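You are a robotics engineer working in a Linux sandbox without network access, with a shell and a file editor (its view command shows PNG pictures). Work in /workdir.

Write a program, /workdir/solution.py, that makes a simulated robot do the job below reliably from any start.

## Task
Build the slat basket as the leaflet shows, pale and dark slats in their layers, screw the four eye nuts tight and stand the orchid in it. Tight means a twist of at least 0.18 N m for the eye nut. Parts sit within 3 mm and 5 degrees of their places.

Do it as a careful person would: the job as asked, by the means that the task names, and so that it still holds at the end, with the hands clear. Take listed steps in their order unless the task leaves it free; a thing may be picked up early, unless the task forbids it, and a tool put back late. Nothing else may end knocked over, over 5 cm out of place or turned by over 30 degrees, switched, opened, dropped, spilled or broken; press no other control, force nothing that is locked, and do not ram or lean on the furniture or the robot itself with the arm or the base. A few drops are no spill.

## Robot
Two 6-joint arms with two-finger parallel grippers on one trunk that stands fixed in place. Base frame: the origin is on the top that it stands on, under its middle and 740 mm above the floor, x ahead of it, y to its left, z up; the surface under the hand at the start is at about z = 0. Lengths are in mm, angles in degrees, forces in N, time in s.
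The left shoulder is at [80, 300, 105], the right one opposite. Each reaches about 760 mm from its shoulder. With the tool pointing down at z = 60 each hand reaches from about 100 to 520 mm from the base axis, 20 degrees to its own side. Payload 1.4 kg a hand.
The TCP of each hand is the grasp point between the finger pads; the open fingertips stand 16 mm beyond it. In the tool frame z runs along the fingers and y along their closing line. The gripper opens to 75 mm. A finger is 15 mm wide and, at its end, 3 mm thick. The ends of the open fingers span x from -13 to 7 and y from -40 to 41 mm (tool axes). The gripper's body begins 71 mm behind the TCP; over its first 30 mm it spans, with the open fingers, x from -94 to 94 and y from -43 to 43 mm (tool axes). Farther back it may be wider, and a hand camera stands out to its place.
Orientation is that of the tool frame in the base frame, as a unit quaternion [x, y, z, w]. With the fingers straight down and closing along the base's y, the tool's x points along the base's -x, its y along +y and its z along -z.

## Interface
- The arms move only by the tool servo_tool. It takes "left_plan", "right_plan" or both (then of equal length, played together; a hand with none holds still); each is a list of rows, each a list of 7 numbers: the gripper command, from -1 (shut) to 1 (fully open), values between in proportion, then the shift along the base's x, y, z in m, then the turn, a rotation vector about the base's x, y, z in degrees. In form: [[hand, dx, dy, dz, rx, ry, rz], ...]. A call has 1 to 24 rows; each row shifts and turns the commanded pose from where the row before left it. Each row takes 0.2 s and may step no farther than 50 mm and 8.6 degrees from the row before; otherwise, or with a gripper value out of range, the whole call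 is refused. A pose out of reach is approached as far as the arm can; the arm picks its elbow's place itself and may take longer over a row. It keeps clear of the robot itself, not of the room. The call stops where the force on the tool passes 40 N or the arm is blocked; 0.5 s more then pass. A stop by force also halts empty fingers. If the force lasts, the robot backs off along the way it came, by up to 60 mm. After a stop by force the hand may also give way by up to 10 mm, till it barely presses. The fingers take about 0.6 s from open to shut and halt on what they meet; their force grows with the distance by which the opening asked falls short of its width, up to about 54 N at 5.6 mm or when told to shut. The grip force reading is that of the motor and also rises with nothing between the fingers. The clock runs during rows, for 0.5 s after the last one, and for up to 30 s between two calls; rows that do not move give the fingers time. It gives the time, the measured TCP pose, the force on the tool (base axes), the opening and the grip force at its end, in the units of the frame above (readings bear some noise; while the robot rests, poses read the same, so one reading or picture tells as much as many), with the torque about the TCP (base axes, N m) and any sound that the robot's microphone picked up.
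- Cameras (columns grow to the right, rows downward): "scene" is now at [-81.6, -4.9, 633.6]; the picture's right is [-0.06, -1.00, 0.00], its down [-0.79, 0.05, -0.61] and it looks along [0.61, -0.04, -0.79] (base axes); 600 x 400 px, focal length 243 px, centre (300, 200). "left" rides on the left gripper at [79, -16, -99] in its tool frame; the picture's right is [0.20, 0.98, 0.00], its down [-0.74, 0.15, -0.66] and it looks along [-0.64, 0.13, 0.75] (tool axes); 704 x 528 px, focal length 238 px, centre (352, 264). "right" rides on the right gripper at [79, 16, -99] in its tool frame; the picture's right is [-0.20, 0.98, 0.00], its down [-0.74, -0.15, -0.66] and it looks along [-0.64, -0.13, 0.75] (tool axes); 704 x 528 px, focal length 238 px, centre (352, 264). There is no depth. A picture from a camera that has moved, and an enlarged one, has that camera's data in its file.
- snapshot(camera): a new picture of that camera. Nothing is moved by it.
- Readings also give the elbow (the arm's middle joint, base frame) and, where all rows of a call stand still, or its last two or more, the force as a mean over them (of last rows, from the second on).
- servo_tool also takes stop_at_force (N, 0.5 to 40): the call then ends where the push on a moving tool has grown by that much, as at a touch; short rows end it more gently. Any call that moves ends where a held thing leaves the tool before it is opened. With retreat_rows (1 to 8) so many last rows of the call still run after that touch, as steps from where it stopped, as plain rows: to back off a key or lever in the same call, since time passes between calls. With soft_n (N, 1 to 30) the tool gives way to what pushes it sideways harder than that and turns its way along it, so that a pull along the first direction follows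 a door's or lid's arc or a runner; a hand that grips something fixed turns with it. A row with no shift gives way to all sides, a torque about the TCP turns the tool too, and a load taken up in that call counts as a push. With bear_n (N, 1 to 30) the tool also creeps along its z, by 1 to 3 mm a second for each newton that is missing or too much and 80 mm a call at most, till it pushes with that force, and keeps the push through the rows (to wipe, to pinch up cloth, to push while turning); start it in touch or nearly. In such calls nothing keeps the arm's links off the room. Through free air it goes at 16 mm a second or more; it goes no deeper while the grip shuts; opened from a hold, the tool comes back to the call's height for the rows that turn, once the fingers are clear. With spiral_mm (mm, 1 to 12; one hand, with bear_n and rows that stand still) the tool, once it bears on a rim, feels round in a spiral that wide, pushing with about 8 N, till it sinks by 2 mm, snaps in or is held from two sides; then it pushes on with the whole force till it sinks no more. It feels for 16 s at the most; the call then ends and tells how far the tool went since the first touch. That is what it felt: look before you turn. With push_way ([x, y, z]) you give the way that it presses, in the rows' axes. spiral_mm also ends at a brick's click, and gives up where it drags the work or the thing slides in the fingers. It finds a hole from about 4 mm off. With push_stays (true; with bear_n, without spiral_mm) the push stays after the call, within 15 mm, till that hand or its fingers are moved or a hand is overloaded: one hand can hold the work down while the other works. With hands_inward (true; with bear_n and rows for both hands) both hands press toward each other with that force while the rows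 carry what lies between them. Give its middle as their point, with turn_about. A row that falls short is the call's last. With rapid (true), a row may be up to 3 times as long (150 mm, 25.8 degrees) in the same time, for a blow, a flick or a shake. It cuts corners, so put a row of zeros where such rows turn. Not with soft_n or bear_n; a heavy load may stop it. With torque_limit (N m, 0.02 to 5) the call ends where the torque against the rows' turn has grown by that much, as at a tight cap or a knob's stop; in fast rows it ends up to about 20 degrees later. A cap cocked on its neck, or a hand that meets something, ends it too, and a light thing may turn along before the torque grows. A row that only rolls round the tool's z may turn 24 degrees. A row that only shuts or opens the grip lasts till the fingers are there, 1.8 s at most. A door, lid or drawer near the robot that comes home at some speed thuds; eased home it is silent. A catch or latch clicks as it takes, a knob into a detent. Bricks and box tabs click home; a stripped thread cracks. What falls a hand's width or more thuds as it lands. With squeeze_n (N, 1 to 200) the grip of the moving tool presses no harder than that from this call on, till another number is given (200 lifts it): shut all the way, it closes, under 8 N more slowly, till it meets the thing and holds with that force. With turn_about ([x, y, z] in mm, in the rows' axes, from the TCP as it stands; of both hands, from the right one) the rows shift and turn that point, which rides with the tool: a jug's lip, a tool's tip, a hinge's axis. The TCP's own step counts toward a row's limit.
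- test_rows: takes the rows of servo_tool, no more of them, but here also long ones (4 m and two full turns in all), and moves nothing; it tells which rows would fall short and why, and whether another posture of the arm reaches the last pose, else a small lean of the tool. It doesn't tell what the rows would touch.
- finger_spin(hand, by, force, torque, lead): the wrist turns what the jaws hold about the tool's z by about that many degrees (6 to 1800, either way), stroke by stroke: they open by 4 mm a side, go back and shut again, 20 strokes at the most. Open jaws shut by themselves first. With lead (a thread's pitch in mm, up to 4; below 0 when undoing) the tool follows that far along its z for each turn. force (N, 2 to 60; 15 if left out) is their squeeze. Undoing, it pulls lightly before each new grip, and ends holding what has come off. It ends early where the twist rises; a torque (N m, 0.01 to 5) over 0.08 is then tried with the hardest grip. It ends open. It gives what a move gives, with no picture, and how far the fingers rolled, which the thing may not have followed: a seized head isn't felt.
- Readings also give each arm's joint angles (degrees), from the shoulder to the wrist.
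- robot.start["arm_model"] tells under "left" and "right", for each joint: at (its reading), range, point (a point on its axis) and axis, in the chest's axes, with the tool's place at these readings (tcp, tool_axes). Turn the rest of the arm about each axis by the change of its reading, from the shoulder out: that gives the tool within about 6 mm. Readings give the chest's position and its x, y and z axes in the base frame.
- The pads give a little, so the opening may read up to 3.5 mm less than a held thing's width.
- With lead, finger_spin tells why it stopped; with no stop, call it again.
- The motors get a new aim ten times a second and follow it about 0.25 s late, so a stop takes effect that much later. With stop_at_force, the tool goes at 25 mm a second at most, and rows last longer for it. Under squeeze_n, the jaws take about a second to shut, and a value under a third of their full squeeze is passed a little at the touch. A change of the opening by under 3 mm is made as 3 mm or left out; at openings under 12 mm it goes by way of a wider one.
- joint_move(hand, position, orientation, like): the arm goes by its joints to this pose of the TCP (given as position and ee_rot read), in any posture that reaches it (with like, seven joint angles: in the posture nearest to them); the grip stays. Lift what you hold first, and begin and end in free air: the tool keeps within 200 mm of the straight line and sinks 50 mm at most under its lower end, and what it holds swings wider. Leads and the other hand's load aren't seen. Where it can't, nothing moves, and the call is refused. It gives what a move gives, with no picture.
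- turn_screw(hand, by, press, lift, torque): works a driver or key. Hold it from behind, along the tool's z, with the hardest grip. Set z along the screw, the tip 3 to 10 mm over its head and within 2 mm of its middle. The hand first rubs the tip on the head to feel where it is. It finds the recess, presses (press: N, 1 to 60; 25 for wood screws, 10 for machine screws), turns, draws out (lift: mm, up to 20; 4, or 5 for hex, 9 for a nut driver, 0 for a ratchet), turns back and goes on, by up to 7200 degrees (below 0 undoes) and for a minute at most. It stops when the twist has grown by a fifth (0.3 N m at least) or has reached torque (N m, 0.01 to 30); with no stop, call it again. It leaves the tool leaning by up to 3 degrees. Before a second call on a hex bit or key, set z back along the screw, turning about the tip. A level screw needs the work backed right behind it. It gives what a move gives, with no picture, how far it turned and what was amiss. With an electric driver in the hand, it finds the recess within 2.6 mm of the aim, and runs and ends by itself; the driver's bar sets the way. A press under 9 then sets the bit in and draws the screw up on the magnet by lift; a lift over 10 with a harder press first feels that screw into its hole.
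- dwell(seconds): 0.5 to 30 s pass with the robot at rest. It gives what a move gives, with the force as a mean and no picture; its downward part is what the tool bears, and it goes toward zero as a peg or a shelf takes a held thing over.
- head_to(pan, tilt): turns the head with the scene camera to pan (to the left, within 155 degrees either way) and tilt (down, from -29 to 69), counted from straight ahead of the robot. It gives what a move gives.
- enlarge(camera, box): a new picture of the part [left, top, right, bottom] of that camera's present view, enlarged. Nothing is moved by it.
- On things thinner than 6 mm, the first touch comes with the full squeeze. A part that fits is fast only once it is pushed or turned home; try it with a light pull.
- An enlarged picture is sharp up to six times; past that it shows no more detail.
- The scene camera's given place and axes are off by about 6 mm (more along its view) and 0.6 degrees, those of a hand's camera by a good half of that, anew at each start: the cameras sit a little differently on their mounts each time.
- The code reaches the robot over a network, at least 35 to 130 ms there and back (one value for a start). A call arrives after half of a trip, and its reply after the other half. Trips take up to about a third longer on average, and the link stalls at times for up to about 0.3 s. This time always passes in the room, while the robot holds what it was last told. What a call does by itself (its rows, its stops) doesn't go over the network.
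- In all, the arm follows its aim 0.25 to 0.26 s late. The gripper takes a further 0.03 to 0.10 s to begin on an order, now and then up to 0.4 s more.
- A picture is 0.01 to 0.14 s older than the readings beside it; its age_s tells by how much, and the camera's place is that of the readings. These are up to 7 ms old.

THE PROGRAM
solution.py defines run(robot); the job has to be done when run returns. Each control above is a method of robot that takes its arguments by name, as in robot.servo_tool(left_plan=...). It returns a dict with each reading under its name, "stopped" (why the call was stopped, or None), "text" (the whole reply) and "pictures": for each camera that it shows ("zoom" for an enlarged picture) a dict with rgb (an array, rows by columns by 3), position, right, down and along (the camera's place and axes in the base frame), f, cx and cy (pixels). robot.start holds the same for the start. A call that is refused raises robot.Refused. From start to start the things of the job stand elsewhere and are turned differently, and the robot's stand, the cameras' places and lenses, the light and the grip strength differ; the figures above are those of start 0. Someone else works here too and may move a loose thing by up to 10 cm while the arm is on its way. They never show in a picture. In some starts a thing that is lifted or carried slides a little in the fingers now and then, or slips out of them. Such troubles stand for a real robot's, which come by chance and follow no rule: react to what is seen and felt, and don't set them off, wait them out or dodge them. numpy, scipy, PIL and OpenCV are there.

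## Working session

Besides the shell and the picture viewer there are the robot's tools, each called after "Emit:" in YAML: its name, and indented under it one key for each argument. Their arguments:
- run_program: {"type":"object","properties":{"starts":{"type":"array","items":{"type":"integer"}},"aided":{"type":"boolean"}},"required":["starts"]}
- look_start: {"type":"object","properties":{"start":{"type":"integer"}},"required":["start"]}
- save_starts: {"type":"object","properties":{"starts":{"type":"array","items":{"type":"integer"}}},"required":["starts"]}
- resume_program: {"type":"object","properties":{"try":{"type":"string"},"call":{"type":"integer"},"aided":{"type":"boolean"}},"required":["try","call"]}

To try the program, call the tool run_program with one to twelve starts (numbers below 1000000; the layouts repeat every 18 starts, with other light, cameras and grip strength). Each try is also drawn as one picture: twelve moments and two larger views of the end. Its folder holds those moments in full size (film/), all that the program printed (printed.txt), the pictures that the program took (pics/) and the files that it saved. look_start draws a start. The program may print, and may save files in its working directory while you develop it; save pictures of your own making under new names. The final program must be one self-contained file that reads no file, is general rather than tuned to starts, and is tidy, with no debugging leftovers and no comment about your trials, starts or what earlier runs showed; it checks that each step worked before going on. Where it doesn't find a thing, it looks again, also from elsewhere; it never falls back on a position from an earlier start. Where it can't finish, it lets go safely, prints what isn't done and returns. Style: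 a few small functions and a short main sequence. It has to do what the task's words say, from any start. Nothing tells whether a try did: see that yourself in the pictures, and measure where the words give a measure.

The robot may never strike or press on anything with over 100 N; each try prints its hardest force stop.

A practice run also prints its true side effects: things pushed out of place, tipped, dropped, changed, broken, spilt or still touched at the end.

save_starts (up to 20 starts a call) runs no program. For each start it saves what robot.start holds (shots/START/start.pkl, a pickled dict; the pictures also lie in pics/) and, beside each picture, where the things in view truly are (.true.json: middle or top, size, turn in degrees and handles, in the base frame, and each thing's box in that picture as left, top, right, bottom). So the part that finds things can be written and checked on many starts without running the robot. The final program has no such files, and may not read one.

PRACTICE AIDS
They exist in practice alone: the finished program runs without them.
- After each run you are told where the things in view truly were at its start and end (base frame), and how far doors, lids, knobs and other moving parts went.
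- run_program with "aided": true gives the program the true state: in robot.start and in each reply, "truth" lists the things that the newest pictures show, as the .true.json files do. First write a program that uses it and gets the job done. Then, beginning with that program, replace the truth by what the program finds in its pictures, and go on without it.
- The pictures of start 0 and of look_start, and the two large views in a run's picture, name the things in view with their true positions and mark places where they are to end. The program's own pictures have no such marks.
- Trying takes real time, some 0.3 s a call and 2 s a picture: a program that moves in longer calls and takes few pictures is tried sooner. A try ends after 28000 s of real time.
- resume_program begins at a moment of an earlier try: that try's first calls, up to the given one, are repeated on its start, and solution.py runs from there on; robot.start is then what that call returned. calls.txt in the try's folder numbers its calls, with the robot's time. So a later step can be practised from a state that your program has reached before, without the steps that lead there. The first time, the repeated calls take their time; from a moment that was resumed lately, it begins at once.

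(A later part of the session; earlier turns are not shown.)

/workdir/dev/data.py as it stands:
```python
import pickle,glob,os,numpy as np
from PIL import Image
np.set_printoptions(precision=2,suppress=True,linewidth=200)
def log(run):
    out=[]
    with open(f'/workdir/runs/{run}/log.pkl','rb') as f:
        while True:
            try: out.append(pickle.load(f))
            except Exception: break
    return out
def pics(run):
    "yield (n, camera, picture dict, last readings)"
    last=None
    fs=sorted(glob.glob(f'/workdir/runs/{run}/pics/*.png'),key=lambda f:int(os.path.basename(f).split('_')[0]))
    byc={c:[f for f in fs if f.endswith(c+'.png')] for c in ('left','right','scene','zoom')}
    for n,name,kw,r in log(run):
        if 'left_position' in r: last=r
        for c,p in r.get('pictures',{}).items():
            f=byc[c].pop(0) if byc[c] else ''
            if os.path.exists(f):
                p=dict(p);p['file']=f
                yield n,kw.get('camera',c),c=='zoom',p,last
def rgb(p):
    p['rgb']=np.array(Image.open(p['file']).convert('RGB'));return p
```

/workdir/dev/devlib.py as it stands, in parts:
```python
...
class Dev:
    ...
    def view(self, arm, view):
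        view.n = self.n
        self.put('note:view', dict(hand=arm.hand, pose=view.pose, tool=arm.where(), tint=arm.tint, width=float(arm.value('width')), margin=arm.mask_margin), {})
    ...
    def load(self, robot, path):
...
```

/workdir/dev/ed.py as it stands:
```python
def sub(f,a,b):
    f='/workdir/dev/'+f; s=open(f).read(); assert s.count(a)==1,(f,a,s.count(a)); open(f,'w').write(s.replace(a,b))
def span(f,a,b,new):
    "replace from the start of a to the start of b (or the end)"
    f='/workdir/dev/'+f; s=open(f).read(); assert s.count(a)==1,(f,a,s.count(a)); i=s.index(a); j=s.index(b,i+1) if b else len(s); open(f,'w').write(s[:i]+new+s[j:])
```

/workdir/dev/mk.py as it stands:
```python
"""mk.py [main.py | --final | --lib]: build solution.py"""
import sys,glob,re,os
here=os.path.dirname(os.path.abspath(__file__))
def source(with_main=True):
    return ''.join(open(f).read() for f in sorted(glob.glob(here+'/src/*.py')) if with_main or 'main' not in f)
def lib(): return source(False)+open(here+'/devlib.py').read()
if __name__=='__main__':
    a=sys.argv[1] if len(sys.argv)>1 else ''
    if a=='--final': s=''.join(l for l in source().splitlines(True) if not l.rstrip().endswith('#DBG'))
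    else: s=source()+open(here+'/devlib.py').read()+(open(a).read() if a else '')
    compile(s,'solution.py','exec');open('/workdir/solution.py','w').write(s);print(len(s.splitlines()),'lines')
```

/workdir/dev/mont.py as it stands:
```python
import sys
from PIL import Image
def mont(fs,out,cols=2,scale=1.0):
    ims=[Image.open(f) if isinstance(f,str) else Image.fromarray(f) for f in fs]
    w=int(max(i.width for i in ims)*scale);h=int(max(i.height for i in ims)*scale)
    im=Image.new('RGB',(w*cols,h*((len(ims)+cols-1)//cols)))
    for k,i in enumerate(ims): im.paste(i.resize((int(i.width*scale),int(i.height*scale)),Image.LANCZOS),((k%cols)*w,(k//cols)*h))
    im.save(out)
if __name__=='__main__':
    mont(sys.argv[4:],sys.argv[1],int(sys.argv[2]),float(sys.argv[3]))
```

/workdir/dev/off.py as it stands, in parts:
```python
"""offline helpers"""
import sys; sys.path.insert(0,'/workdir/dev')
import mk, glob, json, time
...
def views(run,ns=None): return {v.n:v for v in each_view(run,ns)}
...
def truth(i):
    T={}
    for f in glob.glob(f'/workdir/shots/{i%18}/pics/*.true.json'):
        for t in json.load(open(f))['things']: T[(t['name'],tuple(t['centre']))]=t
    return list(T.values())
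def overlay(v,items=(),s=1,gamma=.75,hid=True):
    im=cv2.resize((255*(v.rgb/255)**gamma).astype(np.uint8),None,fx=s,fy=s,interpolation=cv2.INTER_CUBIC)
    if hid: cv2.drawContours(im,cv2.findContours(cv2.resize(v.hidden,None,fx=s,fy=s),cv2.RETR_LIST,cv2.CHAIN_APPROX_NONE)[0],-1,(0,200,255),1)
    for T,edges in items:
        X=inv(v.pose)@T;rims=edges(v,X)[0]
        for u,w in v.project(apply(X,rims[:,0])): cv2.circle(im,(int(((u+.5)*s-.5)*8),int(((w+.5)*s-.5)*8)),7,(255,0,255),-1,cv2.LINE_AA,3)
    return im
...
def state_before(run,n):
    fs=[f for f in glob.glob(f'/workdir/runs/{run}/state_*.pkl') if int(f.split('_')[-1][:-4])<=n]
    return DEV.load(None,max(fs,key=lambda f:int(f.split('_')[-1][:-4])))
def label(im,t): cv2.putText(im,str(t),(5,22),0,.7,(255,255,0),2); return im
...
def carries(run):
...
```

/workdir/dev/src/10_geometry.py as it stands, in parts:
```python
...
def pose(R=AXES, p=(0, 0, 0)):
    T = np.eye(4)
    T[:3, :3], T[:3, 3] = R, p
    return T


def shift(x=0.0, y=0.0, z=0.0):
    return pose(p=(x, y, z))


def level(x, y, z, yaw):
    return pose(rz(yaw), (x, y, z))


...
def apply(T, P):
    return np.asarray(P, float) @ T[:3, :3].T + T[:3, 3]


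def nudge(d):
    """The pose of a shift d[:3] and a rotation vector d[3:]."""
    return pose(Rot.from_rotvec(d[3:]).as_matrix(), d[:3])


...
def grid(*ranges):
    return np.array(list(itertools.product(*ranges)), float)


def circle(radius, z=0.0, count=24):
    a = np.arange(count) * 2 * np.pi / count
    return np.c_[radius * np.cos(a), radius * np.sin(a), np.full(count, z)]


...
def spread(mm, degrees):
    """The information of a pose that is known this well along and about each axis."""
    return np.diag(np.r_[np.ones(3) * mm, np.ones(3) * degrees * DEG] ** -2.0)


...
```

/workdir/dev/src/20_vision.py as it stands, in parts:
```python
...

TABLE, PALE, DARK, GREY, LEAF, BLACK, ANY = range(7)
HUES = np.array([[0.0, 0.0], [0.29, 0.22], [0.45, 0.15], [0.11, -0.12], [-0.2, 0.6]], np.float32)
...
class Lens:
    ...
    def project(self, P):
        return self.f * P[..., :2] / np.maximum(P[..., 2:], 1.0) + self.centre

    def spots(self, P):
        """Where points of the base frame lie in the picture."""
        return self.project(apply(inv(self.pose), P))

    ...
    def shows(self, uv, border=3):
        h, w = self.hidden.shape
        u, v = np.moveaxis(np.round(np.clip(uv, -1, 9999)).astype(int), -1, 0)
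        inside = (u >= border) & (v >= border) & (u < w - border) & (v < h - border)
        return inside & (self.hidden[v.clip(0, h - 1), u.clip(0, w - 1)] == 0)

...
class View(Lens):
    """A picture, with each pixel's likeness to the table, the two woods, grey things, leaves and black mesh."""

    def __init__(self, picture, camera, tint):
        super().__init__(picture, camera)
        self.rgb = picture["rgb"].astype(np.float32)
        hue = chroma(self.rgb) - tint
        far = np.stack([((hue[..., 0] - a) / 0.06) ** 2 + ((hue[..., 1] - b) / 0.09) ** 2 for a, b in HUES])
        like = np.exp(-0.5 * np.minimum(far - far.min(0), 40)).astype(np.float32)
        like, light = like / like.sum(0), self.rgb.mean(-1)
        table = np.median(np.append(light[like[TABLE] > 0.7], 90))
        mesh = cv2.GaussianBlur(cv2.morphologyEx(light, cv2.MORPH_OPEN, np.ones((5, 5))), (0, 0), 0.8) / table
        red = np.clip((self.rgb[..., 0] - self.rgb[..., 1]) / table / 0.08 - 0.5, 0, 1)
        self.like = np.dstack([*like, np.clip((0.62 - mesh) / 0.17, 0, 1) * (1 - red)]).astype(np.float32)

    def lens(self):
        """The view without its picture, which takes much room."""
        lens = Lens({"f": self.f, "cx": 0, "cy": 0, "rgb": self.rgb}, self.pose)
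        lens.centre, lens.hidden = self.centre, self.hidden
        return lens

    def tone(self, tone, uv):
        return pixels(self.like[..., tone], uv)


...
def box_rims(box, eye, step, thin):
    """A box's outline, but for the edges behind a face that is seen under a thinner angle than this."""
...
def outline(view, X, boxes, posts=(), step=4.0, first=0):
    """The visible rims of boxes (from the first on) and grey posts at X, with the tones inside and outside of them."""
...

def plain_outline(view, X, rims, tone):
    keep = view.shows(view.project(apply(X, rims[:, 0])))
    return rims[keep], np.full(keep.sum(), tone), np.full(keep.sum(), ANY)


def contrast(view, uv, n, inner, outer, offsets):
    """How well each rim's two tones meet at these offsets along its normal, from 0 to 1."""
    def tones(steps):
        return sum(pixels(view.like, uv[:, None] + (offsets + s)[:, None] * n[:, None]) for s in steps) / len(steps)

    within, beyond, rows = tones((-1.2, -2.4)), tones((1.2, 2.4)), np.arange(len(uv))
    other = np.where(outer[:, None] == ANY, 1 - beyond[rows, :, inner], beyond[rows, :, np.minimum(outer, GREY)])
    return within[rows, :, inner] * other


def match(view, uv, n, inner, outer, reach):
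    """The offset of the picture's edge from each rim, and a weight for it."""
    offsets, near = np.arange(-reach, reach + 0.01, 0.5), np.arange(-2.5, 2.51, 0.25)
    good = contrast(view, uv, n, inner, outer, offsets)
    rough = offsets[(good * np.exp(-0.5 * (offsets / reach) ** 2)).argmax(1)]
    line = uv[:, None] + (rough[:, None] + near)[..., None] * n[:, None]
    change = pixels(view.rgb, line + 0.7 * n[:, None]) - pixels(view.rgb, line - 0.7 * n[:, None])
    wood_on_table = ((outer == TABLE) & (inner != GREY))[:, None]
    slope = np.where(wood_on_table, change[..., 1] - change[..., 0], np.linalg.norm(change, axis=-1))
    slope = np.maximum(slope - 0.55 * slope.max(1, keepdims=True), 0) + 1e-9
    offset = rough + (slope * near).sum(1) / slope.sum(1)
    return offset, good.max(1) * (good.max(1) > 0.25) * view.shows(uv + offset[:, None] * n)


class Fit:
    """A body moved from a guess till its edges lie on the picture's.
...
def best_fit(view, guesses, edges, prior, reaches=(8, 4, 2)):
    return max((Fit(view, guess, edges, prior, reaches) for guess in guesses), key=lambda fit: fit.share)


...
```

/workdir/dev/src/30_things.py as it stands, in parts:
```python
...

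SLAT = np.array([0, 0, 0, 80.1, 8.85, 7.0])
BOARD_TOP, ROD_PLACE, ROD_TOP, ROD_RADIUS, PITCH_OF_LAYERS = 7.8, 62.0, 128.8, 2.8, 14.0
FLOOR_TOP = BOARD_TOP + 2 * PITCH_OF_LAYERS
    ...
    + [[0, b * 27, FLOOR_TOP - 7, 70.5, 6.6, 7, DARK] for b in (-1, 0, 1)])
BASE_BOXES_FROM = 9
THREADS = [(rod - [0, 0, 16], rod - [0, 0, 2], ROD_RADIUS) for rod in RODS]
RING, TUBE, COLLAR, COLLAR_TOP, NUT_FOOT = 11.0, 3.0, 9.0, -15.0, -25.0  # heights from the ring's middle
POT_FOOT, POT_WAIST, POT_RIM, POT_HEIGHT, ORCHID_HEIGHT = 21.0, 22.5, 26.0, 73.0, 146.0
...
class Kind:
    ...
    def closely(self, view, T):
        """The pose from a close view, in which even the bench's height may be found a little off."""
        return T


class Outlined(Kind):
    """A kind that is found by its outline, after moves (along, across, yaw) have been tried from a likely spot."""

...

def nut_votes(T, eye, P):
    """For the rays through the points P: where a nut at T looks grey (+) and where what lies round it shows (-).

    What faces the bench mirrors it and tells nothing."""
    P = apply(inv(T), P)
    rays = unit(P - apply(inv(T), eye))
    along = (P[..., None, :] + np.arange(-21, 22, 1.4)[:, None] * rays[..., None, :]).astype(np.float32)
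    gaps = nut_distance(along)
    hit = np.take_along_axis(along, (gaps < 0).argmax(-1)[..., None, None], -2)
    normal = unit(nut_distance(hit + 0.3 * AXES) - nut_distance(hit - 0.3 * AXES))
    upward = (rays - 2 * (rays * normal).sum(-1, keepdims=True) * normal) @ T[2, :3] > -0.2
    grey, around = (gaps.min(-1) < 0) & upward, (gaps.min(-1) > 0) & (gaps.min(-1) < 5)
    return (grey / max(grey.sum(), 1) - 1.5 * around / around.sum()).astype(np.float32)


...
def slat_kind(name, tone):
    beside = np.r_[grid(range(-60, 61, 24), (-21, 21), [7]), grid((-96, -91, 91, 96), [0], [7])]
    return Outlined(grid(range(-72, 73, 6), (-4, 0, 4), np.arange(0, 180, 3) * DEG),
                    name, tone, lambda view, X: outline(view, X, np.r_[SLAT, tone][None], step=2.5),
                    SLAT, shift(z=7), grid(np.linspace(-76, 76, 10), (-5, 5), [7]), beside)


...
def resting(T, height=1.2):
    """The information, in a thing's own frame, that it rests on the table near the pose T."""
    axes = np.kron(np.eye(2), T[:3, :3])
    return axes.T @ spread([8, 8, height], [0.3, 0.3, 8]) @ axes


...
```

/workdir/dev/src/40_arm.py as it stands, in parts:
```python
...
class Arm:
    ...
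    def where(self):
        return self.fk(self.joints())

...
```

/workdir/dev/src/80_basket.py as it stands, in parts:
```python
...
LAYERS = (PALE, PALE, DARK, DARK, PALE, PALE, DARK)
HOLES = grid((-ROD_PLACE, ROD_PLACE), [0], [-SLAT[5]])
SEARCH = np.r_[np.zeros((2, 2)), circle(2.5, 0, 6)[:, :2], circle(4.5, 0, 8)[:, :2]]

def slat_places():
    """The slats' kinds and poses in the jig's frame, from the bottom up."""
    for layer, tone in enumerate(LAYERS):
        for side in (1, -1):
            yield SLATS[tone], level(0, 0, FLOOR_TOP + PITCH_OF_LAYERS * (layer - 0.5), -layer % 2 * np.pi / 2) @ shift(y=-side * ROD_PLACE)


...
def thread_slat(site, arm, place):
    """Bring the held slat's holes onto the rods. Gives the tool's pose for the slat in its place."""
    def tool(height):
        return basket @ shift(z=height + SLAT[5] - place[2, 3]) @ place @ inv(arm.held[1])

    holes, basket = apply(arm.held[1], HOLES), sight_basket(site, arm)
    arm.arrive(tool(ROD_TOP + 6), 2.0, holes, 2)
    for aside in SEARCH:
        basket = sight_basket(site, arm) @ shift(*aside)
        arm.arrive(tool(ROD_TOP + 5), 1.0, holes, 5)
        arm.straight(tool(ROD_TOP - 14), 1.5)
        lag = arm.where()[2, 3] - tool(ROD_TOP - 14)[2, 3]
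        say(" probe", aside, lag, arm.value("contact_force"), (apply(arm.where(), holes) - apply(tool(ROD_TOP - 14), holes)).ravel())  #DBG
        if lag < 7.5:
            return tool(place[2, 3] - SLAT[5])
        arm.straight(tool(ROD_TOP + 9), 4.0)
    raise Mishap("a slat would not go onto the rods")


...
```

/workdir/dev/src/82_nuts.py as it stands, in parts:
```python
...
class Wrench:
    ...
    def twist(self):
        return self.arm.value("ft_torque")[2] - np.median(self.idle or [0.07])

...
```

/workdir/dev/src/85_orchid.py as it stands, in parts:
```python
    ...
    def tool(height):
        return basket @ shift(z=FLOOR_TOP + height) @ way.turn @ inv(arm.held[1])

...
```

View /tmp/m.jpg

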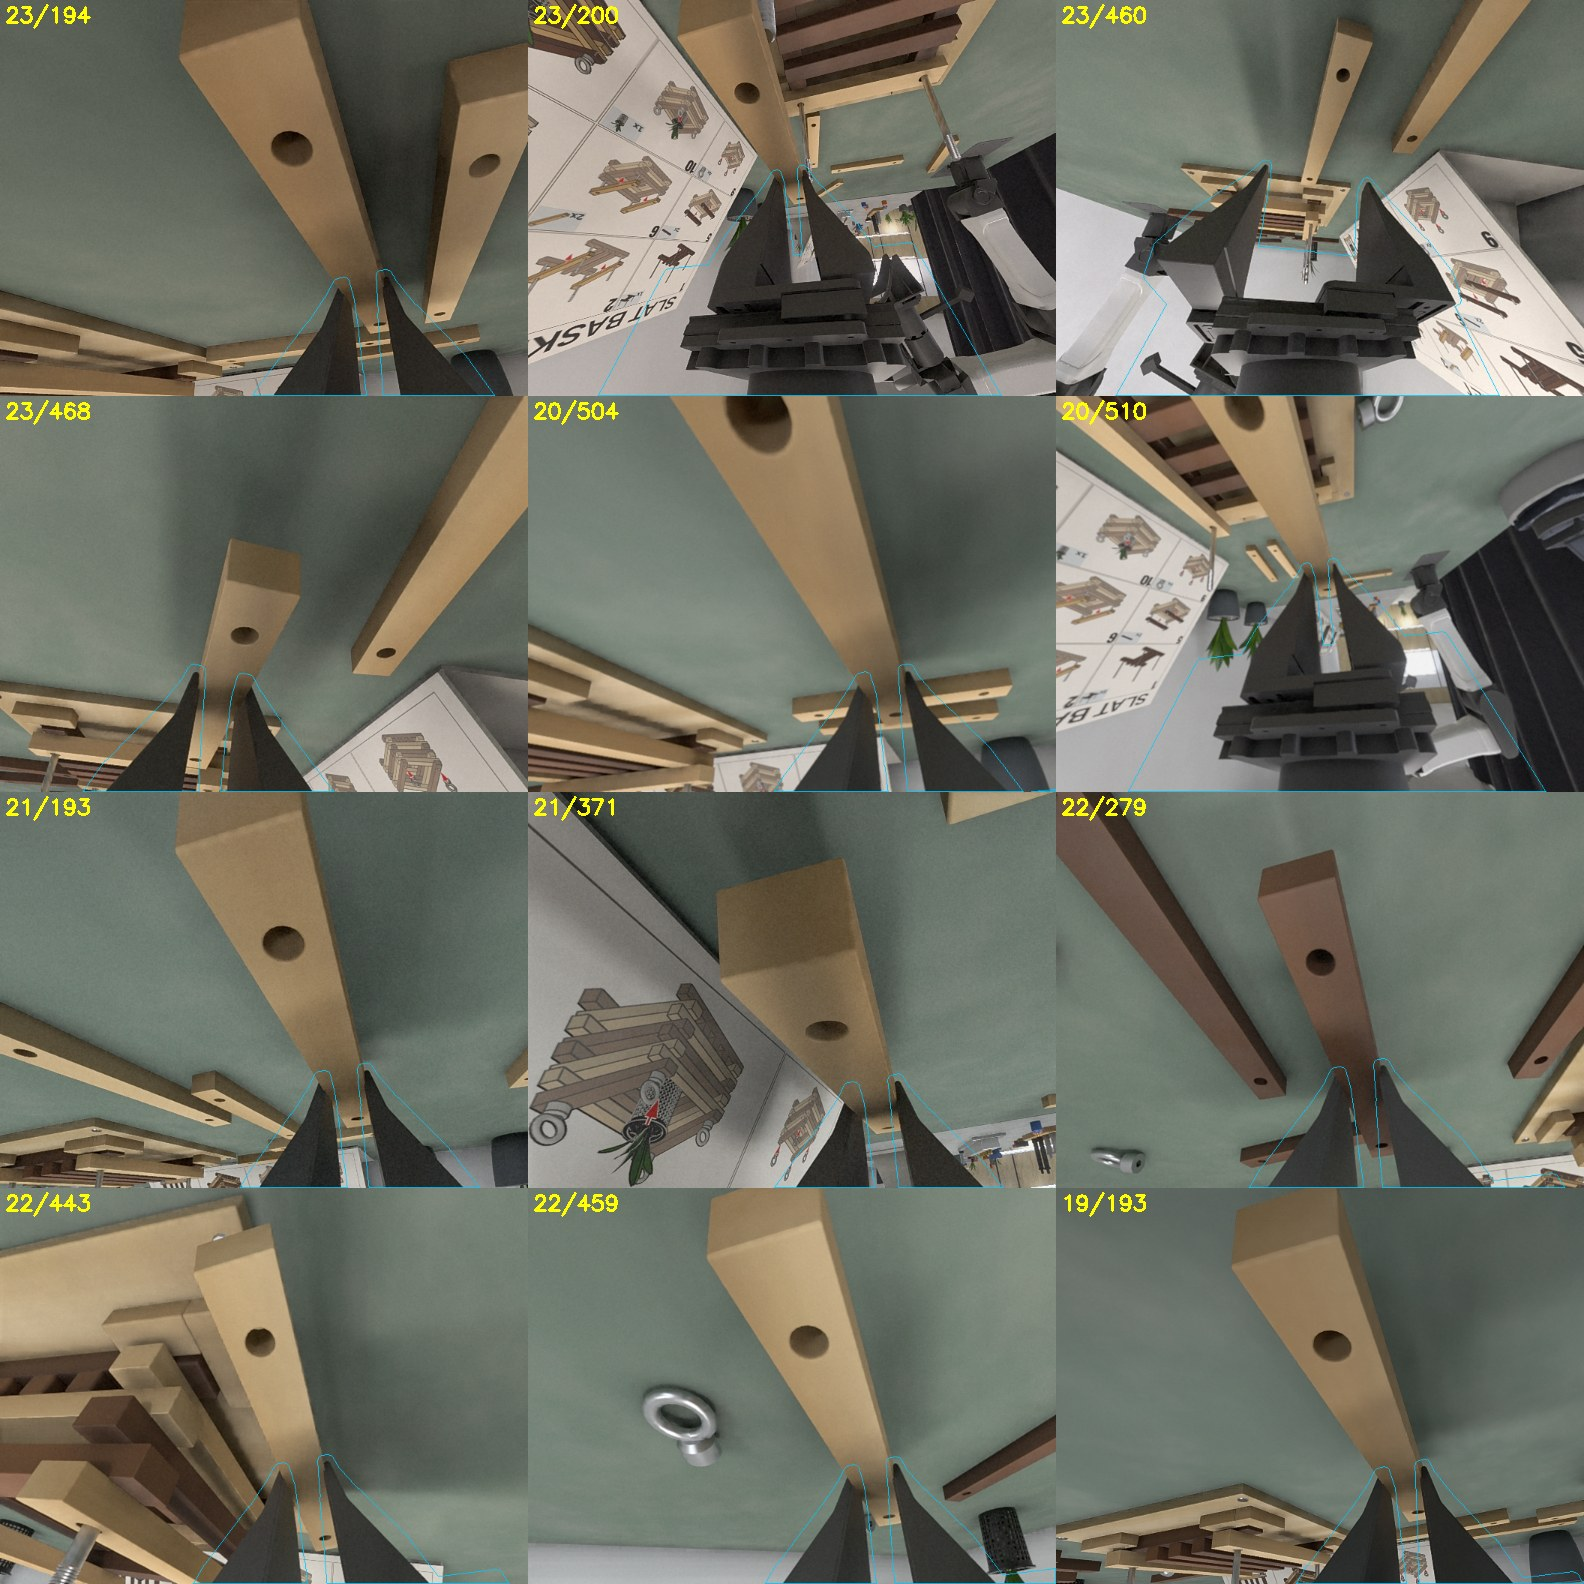

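```bash
cd /workdir/dev; cp -r src src_032; cat > /tmp/e.py <<'E'
import sys; sys.path.insert(0,'/workdir/dev')
from ed import *
f='src/20_vision.py'
sub(f,'TABLE, PALE, DARK, GREY, LEAF, BLACK, ANY = range(7)','TABLE, PALE, DARK, GREY, LEAF, BLACK, SHADE, ANY = range(8)')
sub(f,'''the two woods, grey things, leaves and black mesh."""''','''the two woods, grey things, leaves and black mesh, and its shade."""''')
sub(f,'''        self.like = np.dstack([*like, np.clip((0.62 - mesh) / 0.17, 0, 1) * (1 - red)]).astype(np.float32)
''','''        black, shade = np.clip((0.62 - mesh) / 0.17, 0, 1) * (1 - red), -np.log(self.rgb[..., 0] + 8)
        self.like = np.dstack([*like, black, shade]).astype(np.float32)
''')
sub(f,'''    other = np.where(outer[:, None] == ANY, 1 - beyond[rows, :, inner], beyond[rows, :, np.minimum(outer, GREY)])
''','''    other = np.select([outer[:, None] == ANY, outer[:, None] == SHADE],
                      [1 - beyond[rows, :, inner], np.clip((beyond - within)[..., SHADE] / 0.25, 0, 1)],
                      beyond[rows, :, np.minimum(outer, GREY)])
''')
sub(f,'''    wood_on_table = ((outer == TABLE) & (inner != GREY))[:, None]
    slope = np.where(wood_on_table, change[..., 1] - change[..., 0], np.linalg.norm(change, axis=-1))
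''','''    on_table = (outer == TABLE) | (outer == ANY) & (view.tone(TABLE, line[:, -1]) > 0.5)
    slope = np.where((on_table & (inner < GREY))[:, None], change[..., 1] - change[..., 0], np.linalg.norm(change, axis=-1))
''')
sub(f,'''def plain_outline(view, X, rims, tone):
    keep = view.shows(view.project(apply(X, rims[:, 0])))
    return rims[keep], np.full(keep.sum(), tone), np.full(keep.sum(), ANY)
''','''def plain_outline(view, X, rims, tone, outer=ANY):
    P = apply(X, rims[:, 0])
    keep = (P[:, 2] > 20) & view.shows(view.project(P))
    return rims[keep], np.full(keep.sum(), tone), np.broadcast_to(outer, len(rims))[keep]
''')
f='src/30_things.py'
sub(f,'''SLAT = np.array([0, 0, 0, 80.1, 8.85, 7.0])
''','''SLAT, HOLE_RADIUS = np.array([0, 0, 0, 80.1, 8.85, 7.0]), 4.0
''')
sub(f,'''BASE_BOXES_FROM = 9
''','''BASE_BOXES_FROM = 9
HOLES = grid((-ROD_PLACE, ROD_PLACE), [0], [SLAT[5]])
''')
sub(f,'''        """The pose from a close view, in which even the bench's height may be found a little off."""
        return T
''','''        """The pose from a close view, in which even the bench's height may be found a little off."""
        return T

    def in_hand(self, view, T):
        return Fit(view, T, self.edges, spread([4, 0.5, 2.5], [1, 2, 1]), (16, 12, 8, 5, 3))
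''')
sub(f,'''def nut_votes(T, eye, P):''','''class Slats(Outlined):
    """From near by, a slat's ends are often out of view, and its holes tell where it is along its length."""

    def close_edges(self, view, X):
        sides, out = box_rims(SLAT, inv(X)[:3, 3], 2.5, 4.0 / view.f), circle(1, 0, 28)
        holes = [np.stack([hole + HOLE_RADIUS * out, np.cross(AXES[2], out), -out], 1) for hole in HOLES]
        return plain_outline(view, X, np.concatenate([sides, *holes]), self.tone,
                             np.repeat([ANY, SHADE], [len(sides), 2 * len(out)]))

    def onto_holes(self, view, T, reach=30):
        """The pose slid along the slat to where its holes fall best on dark spots in the wood."""
        slides = np.arange(-reach, reach + 0.1, 1.0)
        inner, outer = (view.spots(apply(T, slides[:, None, None, None] * AXES[0] + HOLES[:, None] + circle(r, 0, 10)))
                        for r in (HOLE_RADIUS - 1.5, HOLE_RADIUS + 1.8))
        darker = np.clip(view.tone(SHADE, inner) - view.tone(SHADE, outer), -0.3, 0.3) * view.tone(self.tone, outer)
        scores = (darker * view.shows(inner) * view.shows(outer)).mean(-1).sum(-1)
        return T @ shift(slides[scores.argmax()] * (scores.max() > 0.1))

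    def closely(self, view, T):
        return Fit(view, self.onto_holes(view, T), self.close_edges, resting(T, height=3.0), (6, 4, 3, 2)).pose

    def in_hand(self, view, T):
        guesses = (self.onto_holes(view, T @ pose(ry(pitch * DEG))) for pitch in (0, -8, 8, -16, 16))
        return best_fit(view, guesses, self.close_edges, spread([4, 0.5, 2.5], [1, 2, 1]), (16, 12, 8, 5, 3))


def nut_votes(T, eye, P):''')
sub(f,'''    return Outlined(grid(range(-72, 73, 6), (-4, 0, 4), np.arange(0, 180, 3) * DEG),
                    name, tone, lambda view, X: outline(view, X, np.r_[SLAT, tone][None], step=2.5),
                    SLAT, shift(z=7), grid(np.linspace(-76, 76, 10), (-5, 5), [7]), beside)''','''    return Slats(grid(range(-72, 73, 6), (-4, 0, 4), np.arange(0, 180, 3) * DEG),
                 name, tone, lambda view, X: outline(view, X, np.r_[SLAT, tone][None], step=2.5),
                 SLAT, shift(z=7), grid(np.linspace(-76, 76, 10), (-5, 5), [7]), beside)''')
f='src/80_basket.py'
sub(f,'''HOLES = grid((-ROD_PLACE, ROD_PLACE), [0], [-SLAT[5]])
''','')
sub(f,'apply(arm.held[1], HOLES)','apply(arm.held[1], HOLES * [1, 1, -1])')
E
python3 /tmp/e.py; cat > /tmp/a.py <<'E'
import sys; sys.path.insert(0,'/workdir/dev')
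from off import *
L=log('032_start23')
for n,name,kw,r in L:
    if n in (194,200) and 'truth' in r:
        print(n,name,type(r['truth']));t=r['truth'];t=t['things'] if isinstance(t,dict) else t
        for x in t[:30]: print('  ',json.dumps(x)[:260])
        break
E
python3 /tmp/a.py
```

```text
194 enlarge <class 'list'>
   {"name": "pale slat", "centre": [379.0, -168.0, 30.0], "size": [160.0, 18.0, 14.0], "yaw": 180.0, "tilt": 0, "foot_top_z": [23.0, 37.0]}
   {"name": "pale slat", "centre": [379.0, -43.0, 30.0], "size": [160.0, 18.0, 14.0], "yaw": 0.0, "tilt": 0, "foot_top_z": [23.0, 37.0]}
   {"name": "pale slat", "centre": [299.0, 165.0, 15.0], "size": [160.0, 18.0, 14.0], "yaw": 1.0, "tilt": 0, "foot_top_z": [8.0, 22.0]}
   {"name": "pale slat", "centre": [323.0, 205.0, 7.0], "size": [160.0, 18.0, 14.0], "yaw": -1.0, "tilt": 0, "foot_top_z": [0.0, 14.0]}
   {"name": "dark slat", "centre": [198.0, -226.0, 7.0], "size": [160.0, 18.0, 14.0], "yaw": 0.0, "tilt": 0, "foot_top_z": [0.0, 14.0]}
   {"name": "dark slat", "centre": [207.0, -304.0, 7.0], "size": [160.0, 18.0, 14.0], "yaw": 13.0, "tilt": 0, "foot_top_z": [0.0, 14.0]}
   {"name": "dark slat", "centre": [328.0, -363.0, 7.0], "size": [160.0, 18.0, 14.0], "yaw": -4.0, "tilt": 0, "foot_top_z": [0.0, 14.0]}
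   {"name": "dark slat", "centre": [278.0, -539.0, 7.0], "size": [160.0, 18.0, 14.0], "yaw": -154.0, "tilt": 0, "foot_top_z": [0.0, 14.0]}
   {"name": "pale slat", "centre": [155.0, 230.0, 7.0], "size": [160.0, 18.0, 14.0], "yaw": 102.0, "tilt": 0, "foot_top_z": [0.0, 14.0]}
   {"name": "pale slat", "centre": [420.0, 355.0, 7.0], "size": [160.0, 18.0, 14.0], "yaw": 56.0, "tilt": 0, "foot_top_z": [0.0, 14.0]}
   {"name": "pale slat", "centre": [435.0, 85.0, 7.0], "size": [160.0, 18.0, 14.0], "yaw": 85.0, "tilt": 0, "foot_top_z": [0.0, 14.0]}
   {"name": "pale slat", "centre": [499.0, 170.0, 7.0], "size": [160.0, 18.0, 14.0], "yaw": 96.0, "tilt": 0, "foot_top_z": [0.0, 14.0]}
   {"name": "dark slat", "centre": [234.0, -428.0, 7.0], "size": [160.0, 18.0, 14.0], "yaw": 16.0, "tilt": 0, "foot_top_z": [0.0, 14.0]}
   {"name": "dark slat", "centre": [477.0, -405.0, 7.0], "size": [160.0, 18.0, 14.0], "yaw": 2.0, "tilt": 0, "foot_top_z": [0.0, 14.0]}
   {"name": "basket orchid", "centre": [473.0, -479.0, 72.0], "size": [79.0, 52.0, 144.0], "yaw": -14.0, "tilt": 0, "foot_top_z": [0.0, 144.0]}
   {"name": "eye nut", "centre": [360.0, -416.0, 7.0], "size": [28.0, 18.0, 39.0], "yaw": -9.0, "tilt": 102, "foot_top_z": [-6.0, 20.0]}
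```

```bash
cd /workdir/dev; python3 -c "
import sys; sys.path.insert(0,'/workdir/dev')
from off import *
print([ (t['name'],t['centre'],t['yaw']) for t in truth(23) if 'slat' not in t['name'] or 'basket' in t['name']])"
cat > /tmp/held.py <<'E'
import sys; sys.path.insert(0,'/workdir/dev')
from off import *
out=[]
for s in range(19,25):
    run=f'032_start{s}';L={n:r for n,name,kw,r in log(run) if 'truth' in r}
    for c in carries(run):
        if not c['sights']: continue
        n,jt,bt=c['sights'][0];V=views(run,(c['n'],n));site=state_before(run,n)
        z,v=V[c['n']],V[n];jig=site.jig@nudge(jt)
        tr=[t for t in L[n]['truth'] if 'slat' in t['name'] and t['centre'][2]>130]
        out.append(dict(s=s,c=c,z=(z.n),v=n,jig=jig,sitejig=site.jig,true=tr[0] if tr else None))
        for w in (z,v): w.like=None;w.rgb=w.rgb.astype(np.uint8)
        out[-1]['c']=dict(c,kind=c['kind'].tone)
pickle.dump(out,open('/tmp/carries.pkl','wb'));print(len(out),sum(o['true'] is None for o in out))
E
time python3 /tmp/held.py
```

```text
[('basket orchid', [473.0, -479.0, 72.0], -14.0), ('eye nut', [360.0, -416.0, 7.0], -9.0)]
56 1
real	0m27.143s
user	0m25.864s
sys	0m0.715s
```

```bash
cd /workdir/dev; cat > /tmp/held2.py <<'E'
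import sys; sys.path.insert(0,'/workdir/dev')
from off import *
C=pickle.load(open('/tmp/carries.pkl','rb'));J={}
for s in range(19,24):
    run=f'032_start{s}';sj=[o['sitejig'] for o in C if o['s']==s][0];S=set()
    for n,name,kw,r in log(run):
        for t in r.get('truth',[]):
            if 'slat' in t['name'] and t['tilt']==0: S.add(tuple(t['centre']))
    P=np.array(list(S));A=[];B=[]
    for k,T in slat_places():
        d=np.linalg.norm((P-(sj@T)[:3,3])*[1,1,4],axis=1)
        if d.min()<7: A.append(T[:2,3]);B.append(P[d<max(d.min()+1.5,0)][:,:2].mean(0))
    A,B=np.array(A)@[1,1j],np.array(B)@[1,1j];a=np.angle(((B-B.mean())*np.conj(A-A.mean())).sum());c=B.mean()-np.exp(1j*a)*A.mean()
    J[s]=level(c.real,c.imag,0,a);print(s,len(A),twist(inv(sj)@J[s])/[1,1,1,DEG,DEG,DEG])
pickle.dump(J,open('/tmp/J.pkl','wb'))
E
python3 /tmp/held2.py
cat > /tmp/held3.py <<'E'
import sys; sys.path.insert(0,'/workdir/dev')
from off import *
C=pickle.load(open('/tmp/carries.pkl','rb'));J=pickle.load(open('/tmp/J.pkl','rb'));E=[];t0=time.time()
for o in C:
    if o['true'] is None: continue
    c=o['c'];kind=SLATS[c['kind']];V=views(f"032_start{o['s']}",(o['z'],o['v']));z,v=V[o['z']],V[o['v']]
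    f1=kind.in_hand(z,z.tool@c['nominal']);s1=inv(z.tool)@f1.pose
    f2=Fit(v,kind.onto_holes(v,v.tool@s1,10),kind.close_edges,spread([4,.5,2.5],[1,2,1]),(6,4,3,2));s2=inv(v.tool)@f2.pose
    true=apply(inv(J[o['s']]),o['true']['centre'])
    err=[apply(inv(inv(o['jig'])@v.tool@s),true) for s in (c['seat'],s1,s2)];E.append(err)
    dh=np.abs(apply(s1,HOLES)-apply(s2,HOLES)).max(0)
    if '-v' in sys.argv or np.abs(err[1]).max()>2 or f1.share<.6 or dh.max()>1.2: print(o['s'],o['z'],'old',err[0].round(1),'zoom',round(f1.share,2),err[1].round(1),'sight',round(f2.share,2),err[2].round(1),'d',dh.round(1),'pitch',(twist(inv(c['nominal'])@s1)[3:]/DEG).round(1))
E=np.array(E);print('median',np.median(E,0).round(2).tolist());print('rms',np.sqrt((E**2).mean(0)).round(2).tolist());print('max',np.abs(E).max(0).round(1).tolist(),time.time()-t0)
E
python3 /tmp/held3.py
```

```text
Traceback (most recent call last):
  File "/tmp/held2.py", line 13, in <module>
    A,B=np.array(A)@[1,1j],np.array(B)@[1,1j];a=np.angle(((B-B.mean())*np.conj(A-A.mean())).sum());c=B.mean()-np.exp(1j*a)*A.mean()
        ~~~~~~~~~~~^~~~~~~
ValueError: matmul: Input operand 1 has a mismatch in its core dimension 0, with gufunc signature (n?,k),(k,m?)->(n?,m?) (size 2 is different from 0)
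Traceback (most recent call last):
  File "/tmp/held3.py", line 3, in <module>
    C=pickle.load(open('/tmp/carries.pkl','rb'));J=pickle.load(open('/tmp/J.pkl','rb'));E=[];t0=time.time()
                                                               ~~~~^^^^^^^^^^^^^^^^^^^
FileNotFoundError: [Errno 2] No such file or directory: '/tmp/J.pkl'
```

```bash
cd /workdir/dev; sed -i 's/(P-(sj@T)\[:3,3\])\*\[1,1,4\]/(P-(sj@T)[:3,3])*[1,1,12]/; s/d.min()<7/d.min()<25/' /tmp/held2.py; python3 /tmp/held2.py && python3 /tmp/held3.py
```

```text
19 14 [14.96 -1.19  0.    0.    0.    0.28]
20 11 [-9.24 -5.43  0.    0.    0.   -1.01]
21 11 [ 3.03 -0.49  0.    0.    0.   -0.16]
22 13 [ 4.99 -4.44  0.    0.    0.   -0.04]
23 3 [3.01 0.55 0.   0.   0.   0.34]
19 322 old [-1.  -1.7  1.9] zoom 0.99 [-1.2 -1.4  2.7] sight 0.74 [-1.2 -1.3  3.1] d [0.1 0.2 0.4] pitch [-0.7  0.5 -0.1]
19 562 old [-0.1  0.8  2.4] zoom 1.0 [-0.2  0.8  2.4] sight 0.99 [-0.3  0.8  2.6] d [0.1 0.  0.2] pitch [-0.5 -0.5  0.2]
20 465 old [ 2.3 -0.2 -0.9] zoom 0.63 [-4.   0.3 -0.4] sight 0.87 [-3.4  0.1 -0.7] d [0.4 0.3 0.8] pitch [-0.3 -1.6 -0.8]
20 504 old [-14.8   1.4   2.8] zoom 0.85 [-1.2  1.1  2.3] sight 0.71 [-1.3  1.2  2.6] d [0.2 0.3 0.4] pitch [-0.2  0.8 -0.2]
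20 814 old [-13.4   1.3   1.9] zoom 0.92 [3.5 1.1 1.4] sight 0.79 [2.6 1.2 1.4] d [1.2 0.2 1. ] pitch [-0.1 -0.8  0.2]
20 969 old [ 1.8 -4.   1. ] zoom 0.73 [ 0.3 -3.7  0.3] sight 0.92 [ 0.6 -3.8  0.2] d [0.4 0.3 0.3] pitch [ 0.5 -1.4 -0.6]
20 1069 old [ 0.3 -1.   0.5] zoom 0.96 [-0.7 -1.4  1. ] sight 0.82 [-2.  -1.5  0.9] d [1.4 0.3 1.1] pitch [-0.   0.7  0.1]
20 1092 old [-0.2  0.4  1.9] zoom 0.91 [-0.   0.3  1.8] sight 0.77 [-1.8  0.6  3.1] d [1.5 0.6 3.1] pitch [-0.5  0.3 -0.4]
21 300 old [-0.2  0.1  2.2] zoom 1.0 [-0.3  0.1  2.4] sight 0.77 [-0.4  0.   2.5] d [0.1 0.1 0.1] pitch [-0.4  0.1 -0.1]
21 347 old [0.9 1.5 0.2] zoom 0.77 [ 0.7  0.5 -3. ] sight 0.68 [ 0.8  0.4 -3. ] d [0.1 0.1 0.1] pitch [-0.2 -2.5  0.6]
22 234 old [ 0.2  2.7 -0.7] zoom 1.0 [ 0.1  2.8 -0.3] sight 0.7 [ 0.2  2.8 -0.5] d [0.1 0.  0.2] pitch [-0.4  0.1 -0.3]
22 324 old [ 2.3 -0.5  1.8] zoom 0.9 [-0.5 -0.4  2.1] sight 0.93 [-0.4 -0.5  1.9] d [0.  0.2 0.3] pitch [-0.8  0.3  0.1]
23 149 old [-1.2 -0.5  1.1] zoom 0.88 [-1.5  0.6  4.4] sight 0.77 [-0.7  0.6  4.2] d [0.9 0.4 1.3] pitch [-0.3  2.5 -0.8]
median [[0.25, 0.15, 0.61], [-0.22, 0.27, 1.04], [-0.36, 0.18, 1.1]]
rms [[4.5, 1.09, 1.28], [1.14, 1.05, 1.45], [1.08, 1.06, 1.51]]
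max [[19.8, 4.0, 4.2], [4.0, 3.7, 4.4], [3.4, 3.8, 4.2]] 27.799585819244385
```

```bash
cd /workdir/dev; cat > /tmp/a.py <<'E'
import sys; sys.path.insert(0,'/workdir/dev')
from off import *
C=pickle.load(open('/tmp/carries.pkl','rb'));ims=[]
for o in C:
    if (o['s'],o['z']) not in ((20,465),(20,814),(21,347),(23,149),(21,371),(20,969)): continue
    c=o['c'];kind=SLATS[c['kind']];V=views(f"032_start{o['s']}",(o['z'],o['v']));z,v=V[o['z']],V[o['v']]
    f1=kind.in_hand(z,z.tool@c['nominal'])
    ims.append(label(overlay(z,[(f1.pose,kind.close_edges)]),f"{o['s']}/{o['z']} {f1.share:.2f} {(twist(inv(z.tool@c['nominal'])@f1.pose)/[1,1,1,DEG,DEG,DEG]).round(1)}"))
mont(ims,'/tmp/m.jpg',2)
E
python3 /tmp/a.py
```

```text
(no output)
```

View /tmp/m.jpg

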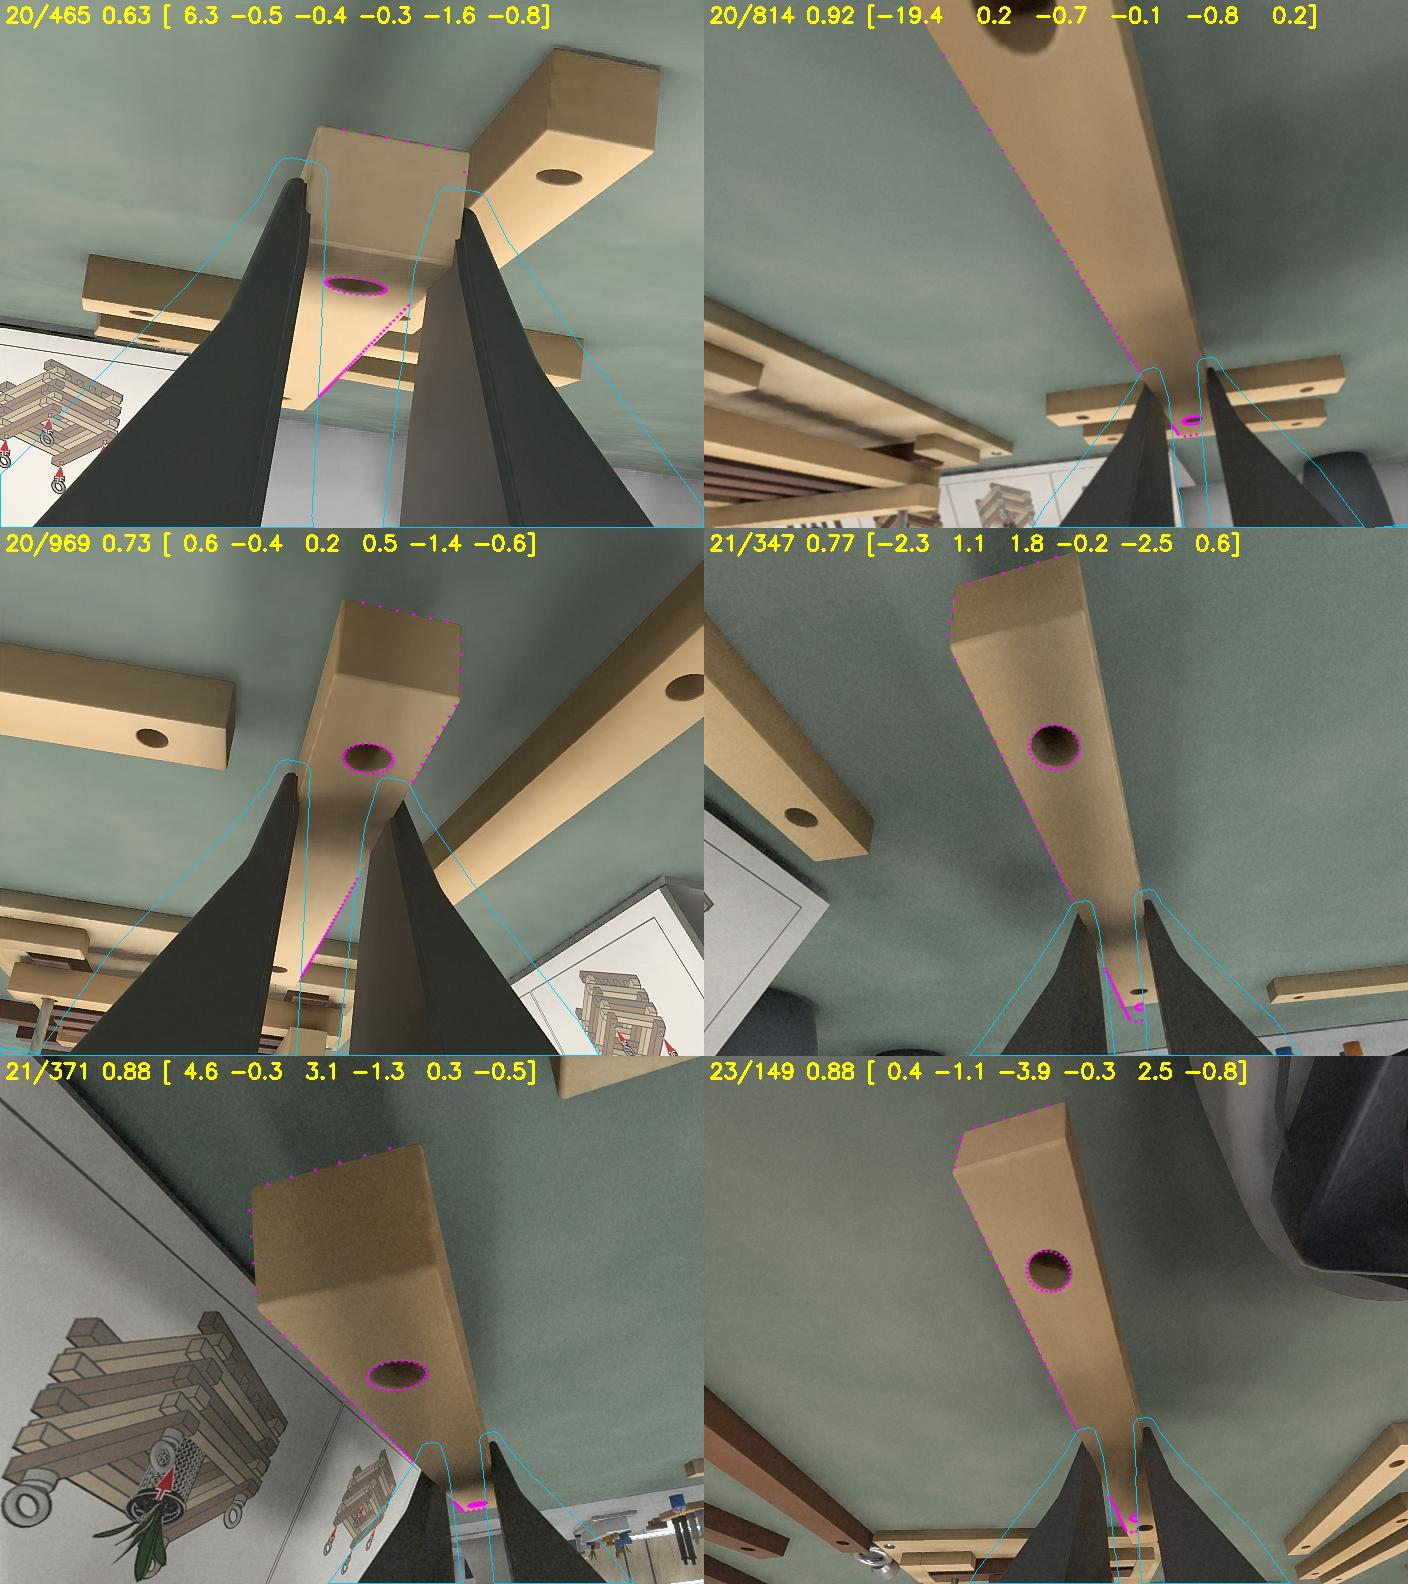

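```bash
cd /workdir/dev; cat > /tmp/held3.py <<'E'
import sys; sys.path.insert(0,'/workdir/dev')
from off import *
import off
C=pickle.load(open('/tmp/carries.pkl','rb'));J=pickle.load(open('/tmp/J.pkl','rb'));t0=time.time()
def variant(thin,key,prior):
    def edges(kind):
        def f(view,X):
            sides, out = box_rims(SLAT, inv(X)[:3, 3], 2.5, thin / view.f), circle(1, 0, 28)
            holes = [np.stack([hole + HOLE_RADIUS * out, np.cross(AXES[2], out), -out], 1) for hole in HOLES]
            return plain_outline(view, X, np.concatenate([sides, *holes]), kind.tone, np.repeat([ANY, SHADE], [len(sides), 2 * len(out)]))
        return f
    def go(kind,view,T):
        return max((Fit(view,kind.onto_holes(view, T @ pose(ry(p * DEG))),edges(kind),prior,(16,12,8,5,3)) for p in (0,-8,8,-16,16)),key=key)
    return go
P=spread([4,.5,2.5],[1,2,1]);P2=spread([4,.3,2.5],[.5,3,.3])
Vs={'t4 share':variant(4,lambda f:f.share,P),'t0 share':variant(0,lambda f:f.share,P),'t0 cnt':variant(0,lambda f:f.count*(2*f.share-1),P),'t0 cnt P2':variant(0,lambda f:f.count*(2*f.share-1),P2),'t2 cnt P2':variant(2,lambda f:f.count*(2*f.share-1),P2)}
E=[];ids=[]
for o in C:
    if o['true'] is None: continue
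    c=o['c'];kind=SLATS[c['kind']];V=views(f"032_start{o['s']}",(o['z'],o['v']));z,v=V[o['z']],V[o['v']]
    true=apply(inv(J[o['s']]),o['true']['centre']);row=[]
    for g in Vs.values():
        f=g(kind,z,z.tool@c['nominal']);s=inv(z.tool)@f.pose
        row.append(np.r_[apply(inv(inv(o['jig'])@v.tool@s),true),twist(inv(c['nominal'])@s)[3:]/DEG,f.share])
    E.append(row);ids.append((o['s'],o['z']))
E=np.array(E)
for k,name in enumerate(Vs):
    e=E[:,k];print(name,'med',np.median(e,0).round(2),'sd',e.std(0).round(2),'max',np.abs(e-np.median(e,0)).max(0).round(1))
for i,e in zip(ids,E):
    if np.abs(e[3,:3]-[0,0,.7]).max()>1.8 or e[3,6]<.65: print(i,e[3].round(1))
print(time.time()-t0)
E
python3 /tmp/held3.py
```

```text
t4 share med [-0.22  0.27  1.04 -0.49  0.07 -0.11  0.93] sd [1.13 1.03 1.08 0.58 0.63 0.29 0.1 ] max [3.8 4.  4.  1.9 2.6 0.7 0.3]
t0 share med [-0.13  0.22  0.53  0.48  0.21 -0.14  0.9 ] sd [1.2  1.06 1.27 1.69 0.91 0.38 0.09] max [3.  3.6 3.5 6.1 4.9 1.7 0.3]
t0 cnt med [-0.11  0.22  0.55  0.48  0.28 -0.16  0.89] sd [1.09 1.08 1.44 1.67 0.65 0.32 0.09] max [2.9 3.6 5.3 5.2 2.4 1.  0.3]
t0 cnt P2 med [-0.04  0.09  0.4   0.26  0.27 -0.09  0.9 ] sd [1.18 1.02 1.07 0.5  0.46 0.24 0.09] max [2.9 3.8 3.9 1.9 1.2 0.5 0.3]
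t2 cnt P2 med [-0.13  0.09  0.46 -0.1   0.17 -0.06  0.88] sd [1.13 1.   1.04 0.36 0.51 0.23 0.1 ] max [2.9 3.8 2.9 0.9 2.3 0.7 0.3]
(19, 261) [-0.2 -1.  -2.   0.3 -0.8  0.   0.8]
(19, 322) [-0.7 -2.   1.2  0.4  0.1 -0.   0.9]
(20, 465) [-2.  -0.2  0.2 -0.3 -0.6 -0.1  0.6]
(20, 814) [ 2.8  0.7  0.6  0.2  0.4 -0.3  0.9]
(20, 969) [ 1.3 -3.7  0.5 -0.6 -0.6 -0.1  0.8]
(20, 993) [ 2.1 -0.2  1.7  0.3  0.3 -0.1  1. ]
(20, 1092) [-1.4  0.9  3.1 -0.8 -0.4 -0.1  0.9]
(20, 1117) [ 2.5 -1.2 -1.3  0.6  0.6 -0.5  0.8]
(20, 1140) [ 2.4  0.6 -0.6 -0.2  0.5  0.3  0.6]
(21, 371) [ 0.5 -1.8  0.4  0.4  0.4 -0.4  0.8]
(22, 209) [ 2.3 -0.6 -0.6  0.7  0.5 -0.2  0.9]
(22, 234) [ 0.8  2.4 -1.3  0.7  0.6 -0.4  0.9]
(22, 324) [-2.9  0.7  4.3 -0.7 -0.6  0.4  0.8]
(22, 459) [ 2.5 -0.1  0.4  0.3  0.3 -0.1  0.9]
(22, 512) [ 2.2  0.9  1.3  0.   0.3 -0.2  0.8]
50.99103021621704
```

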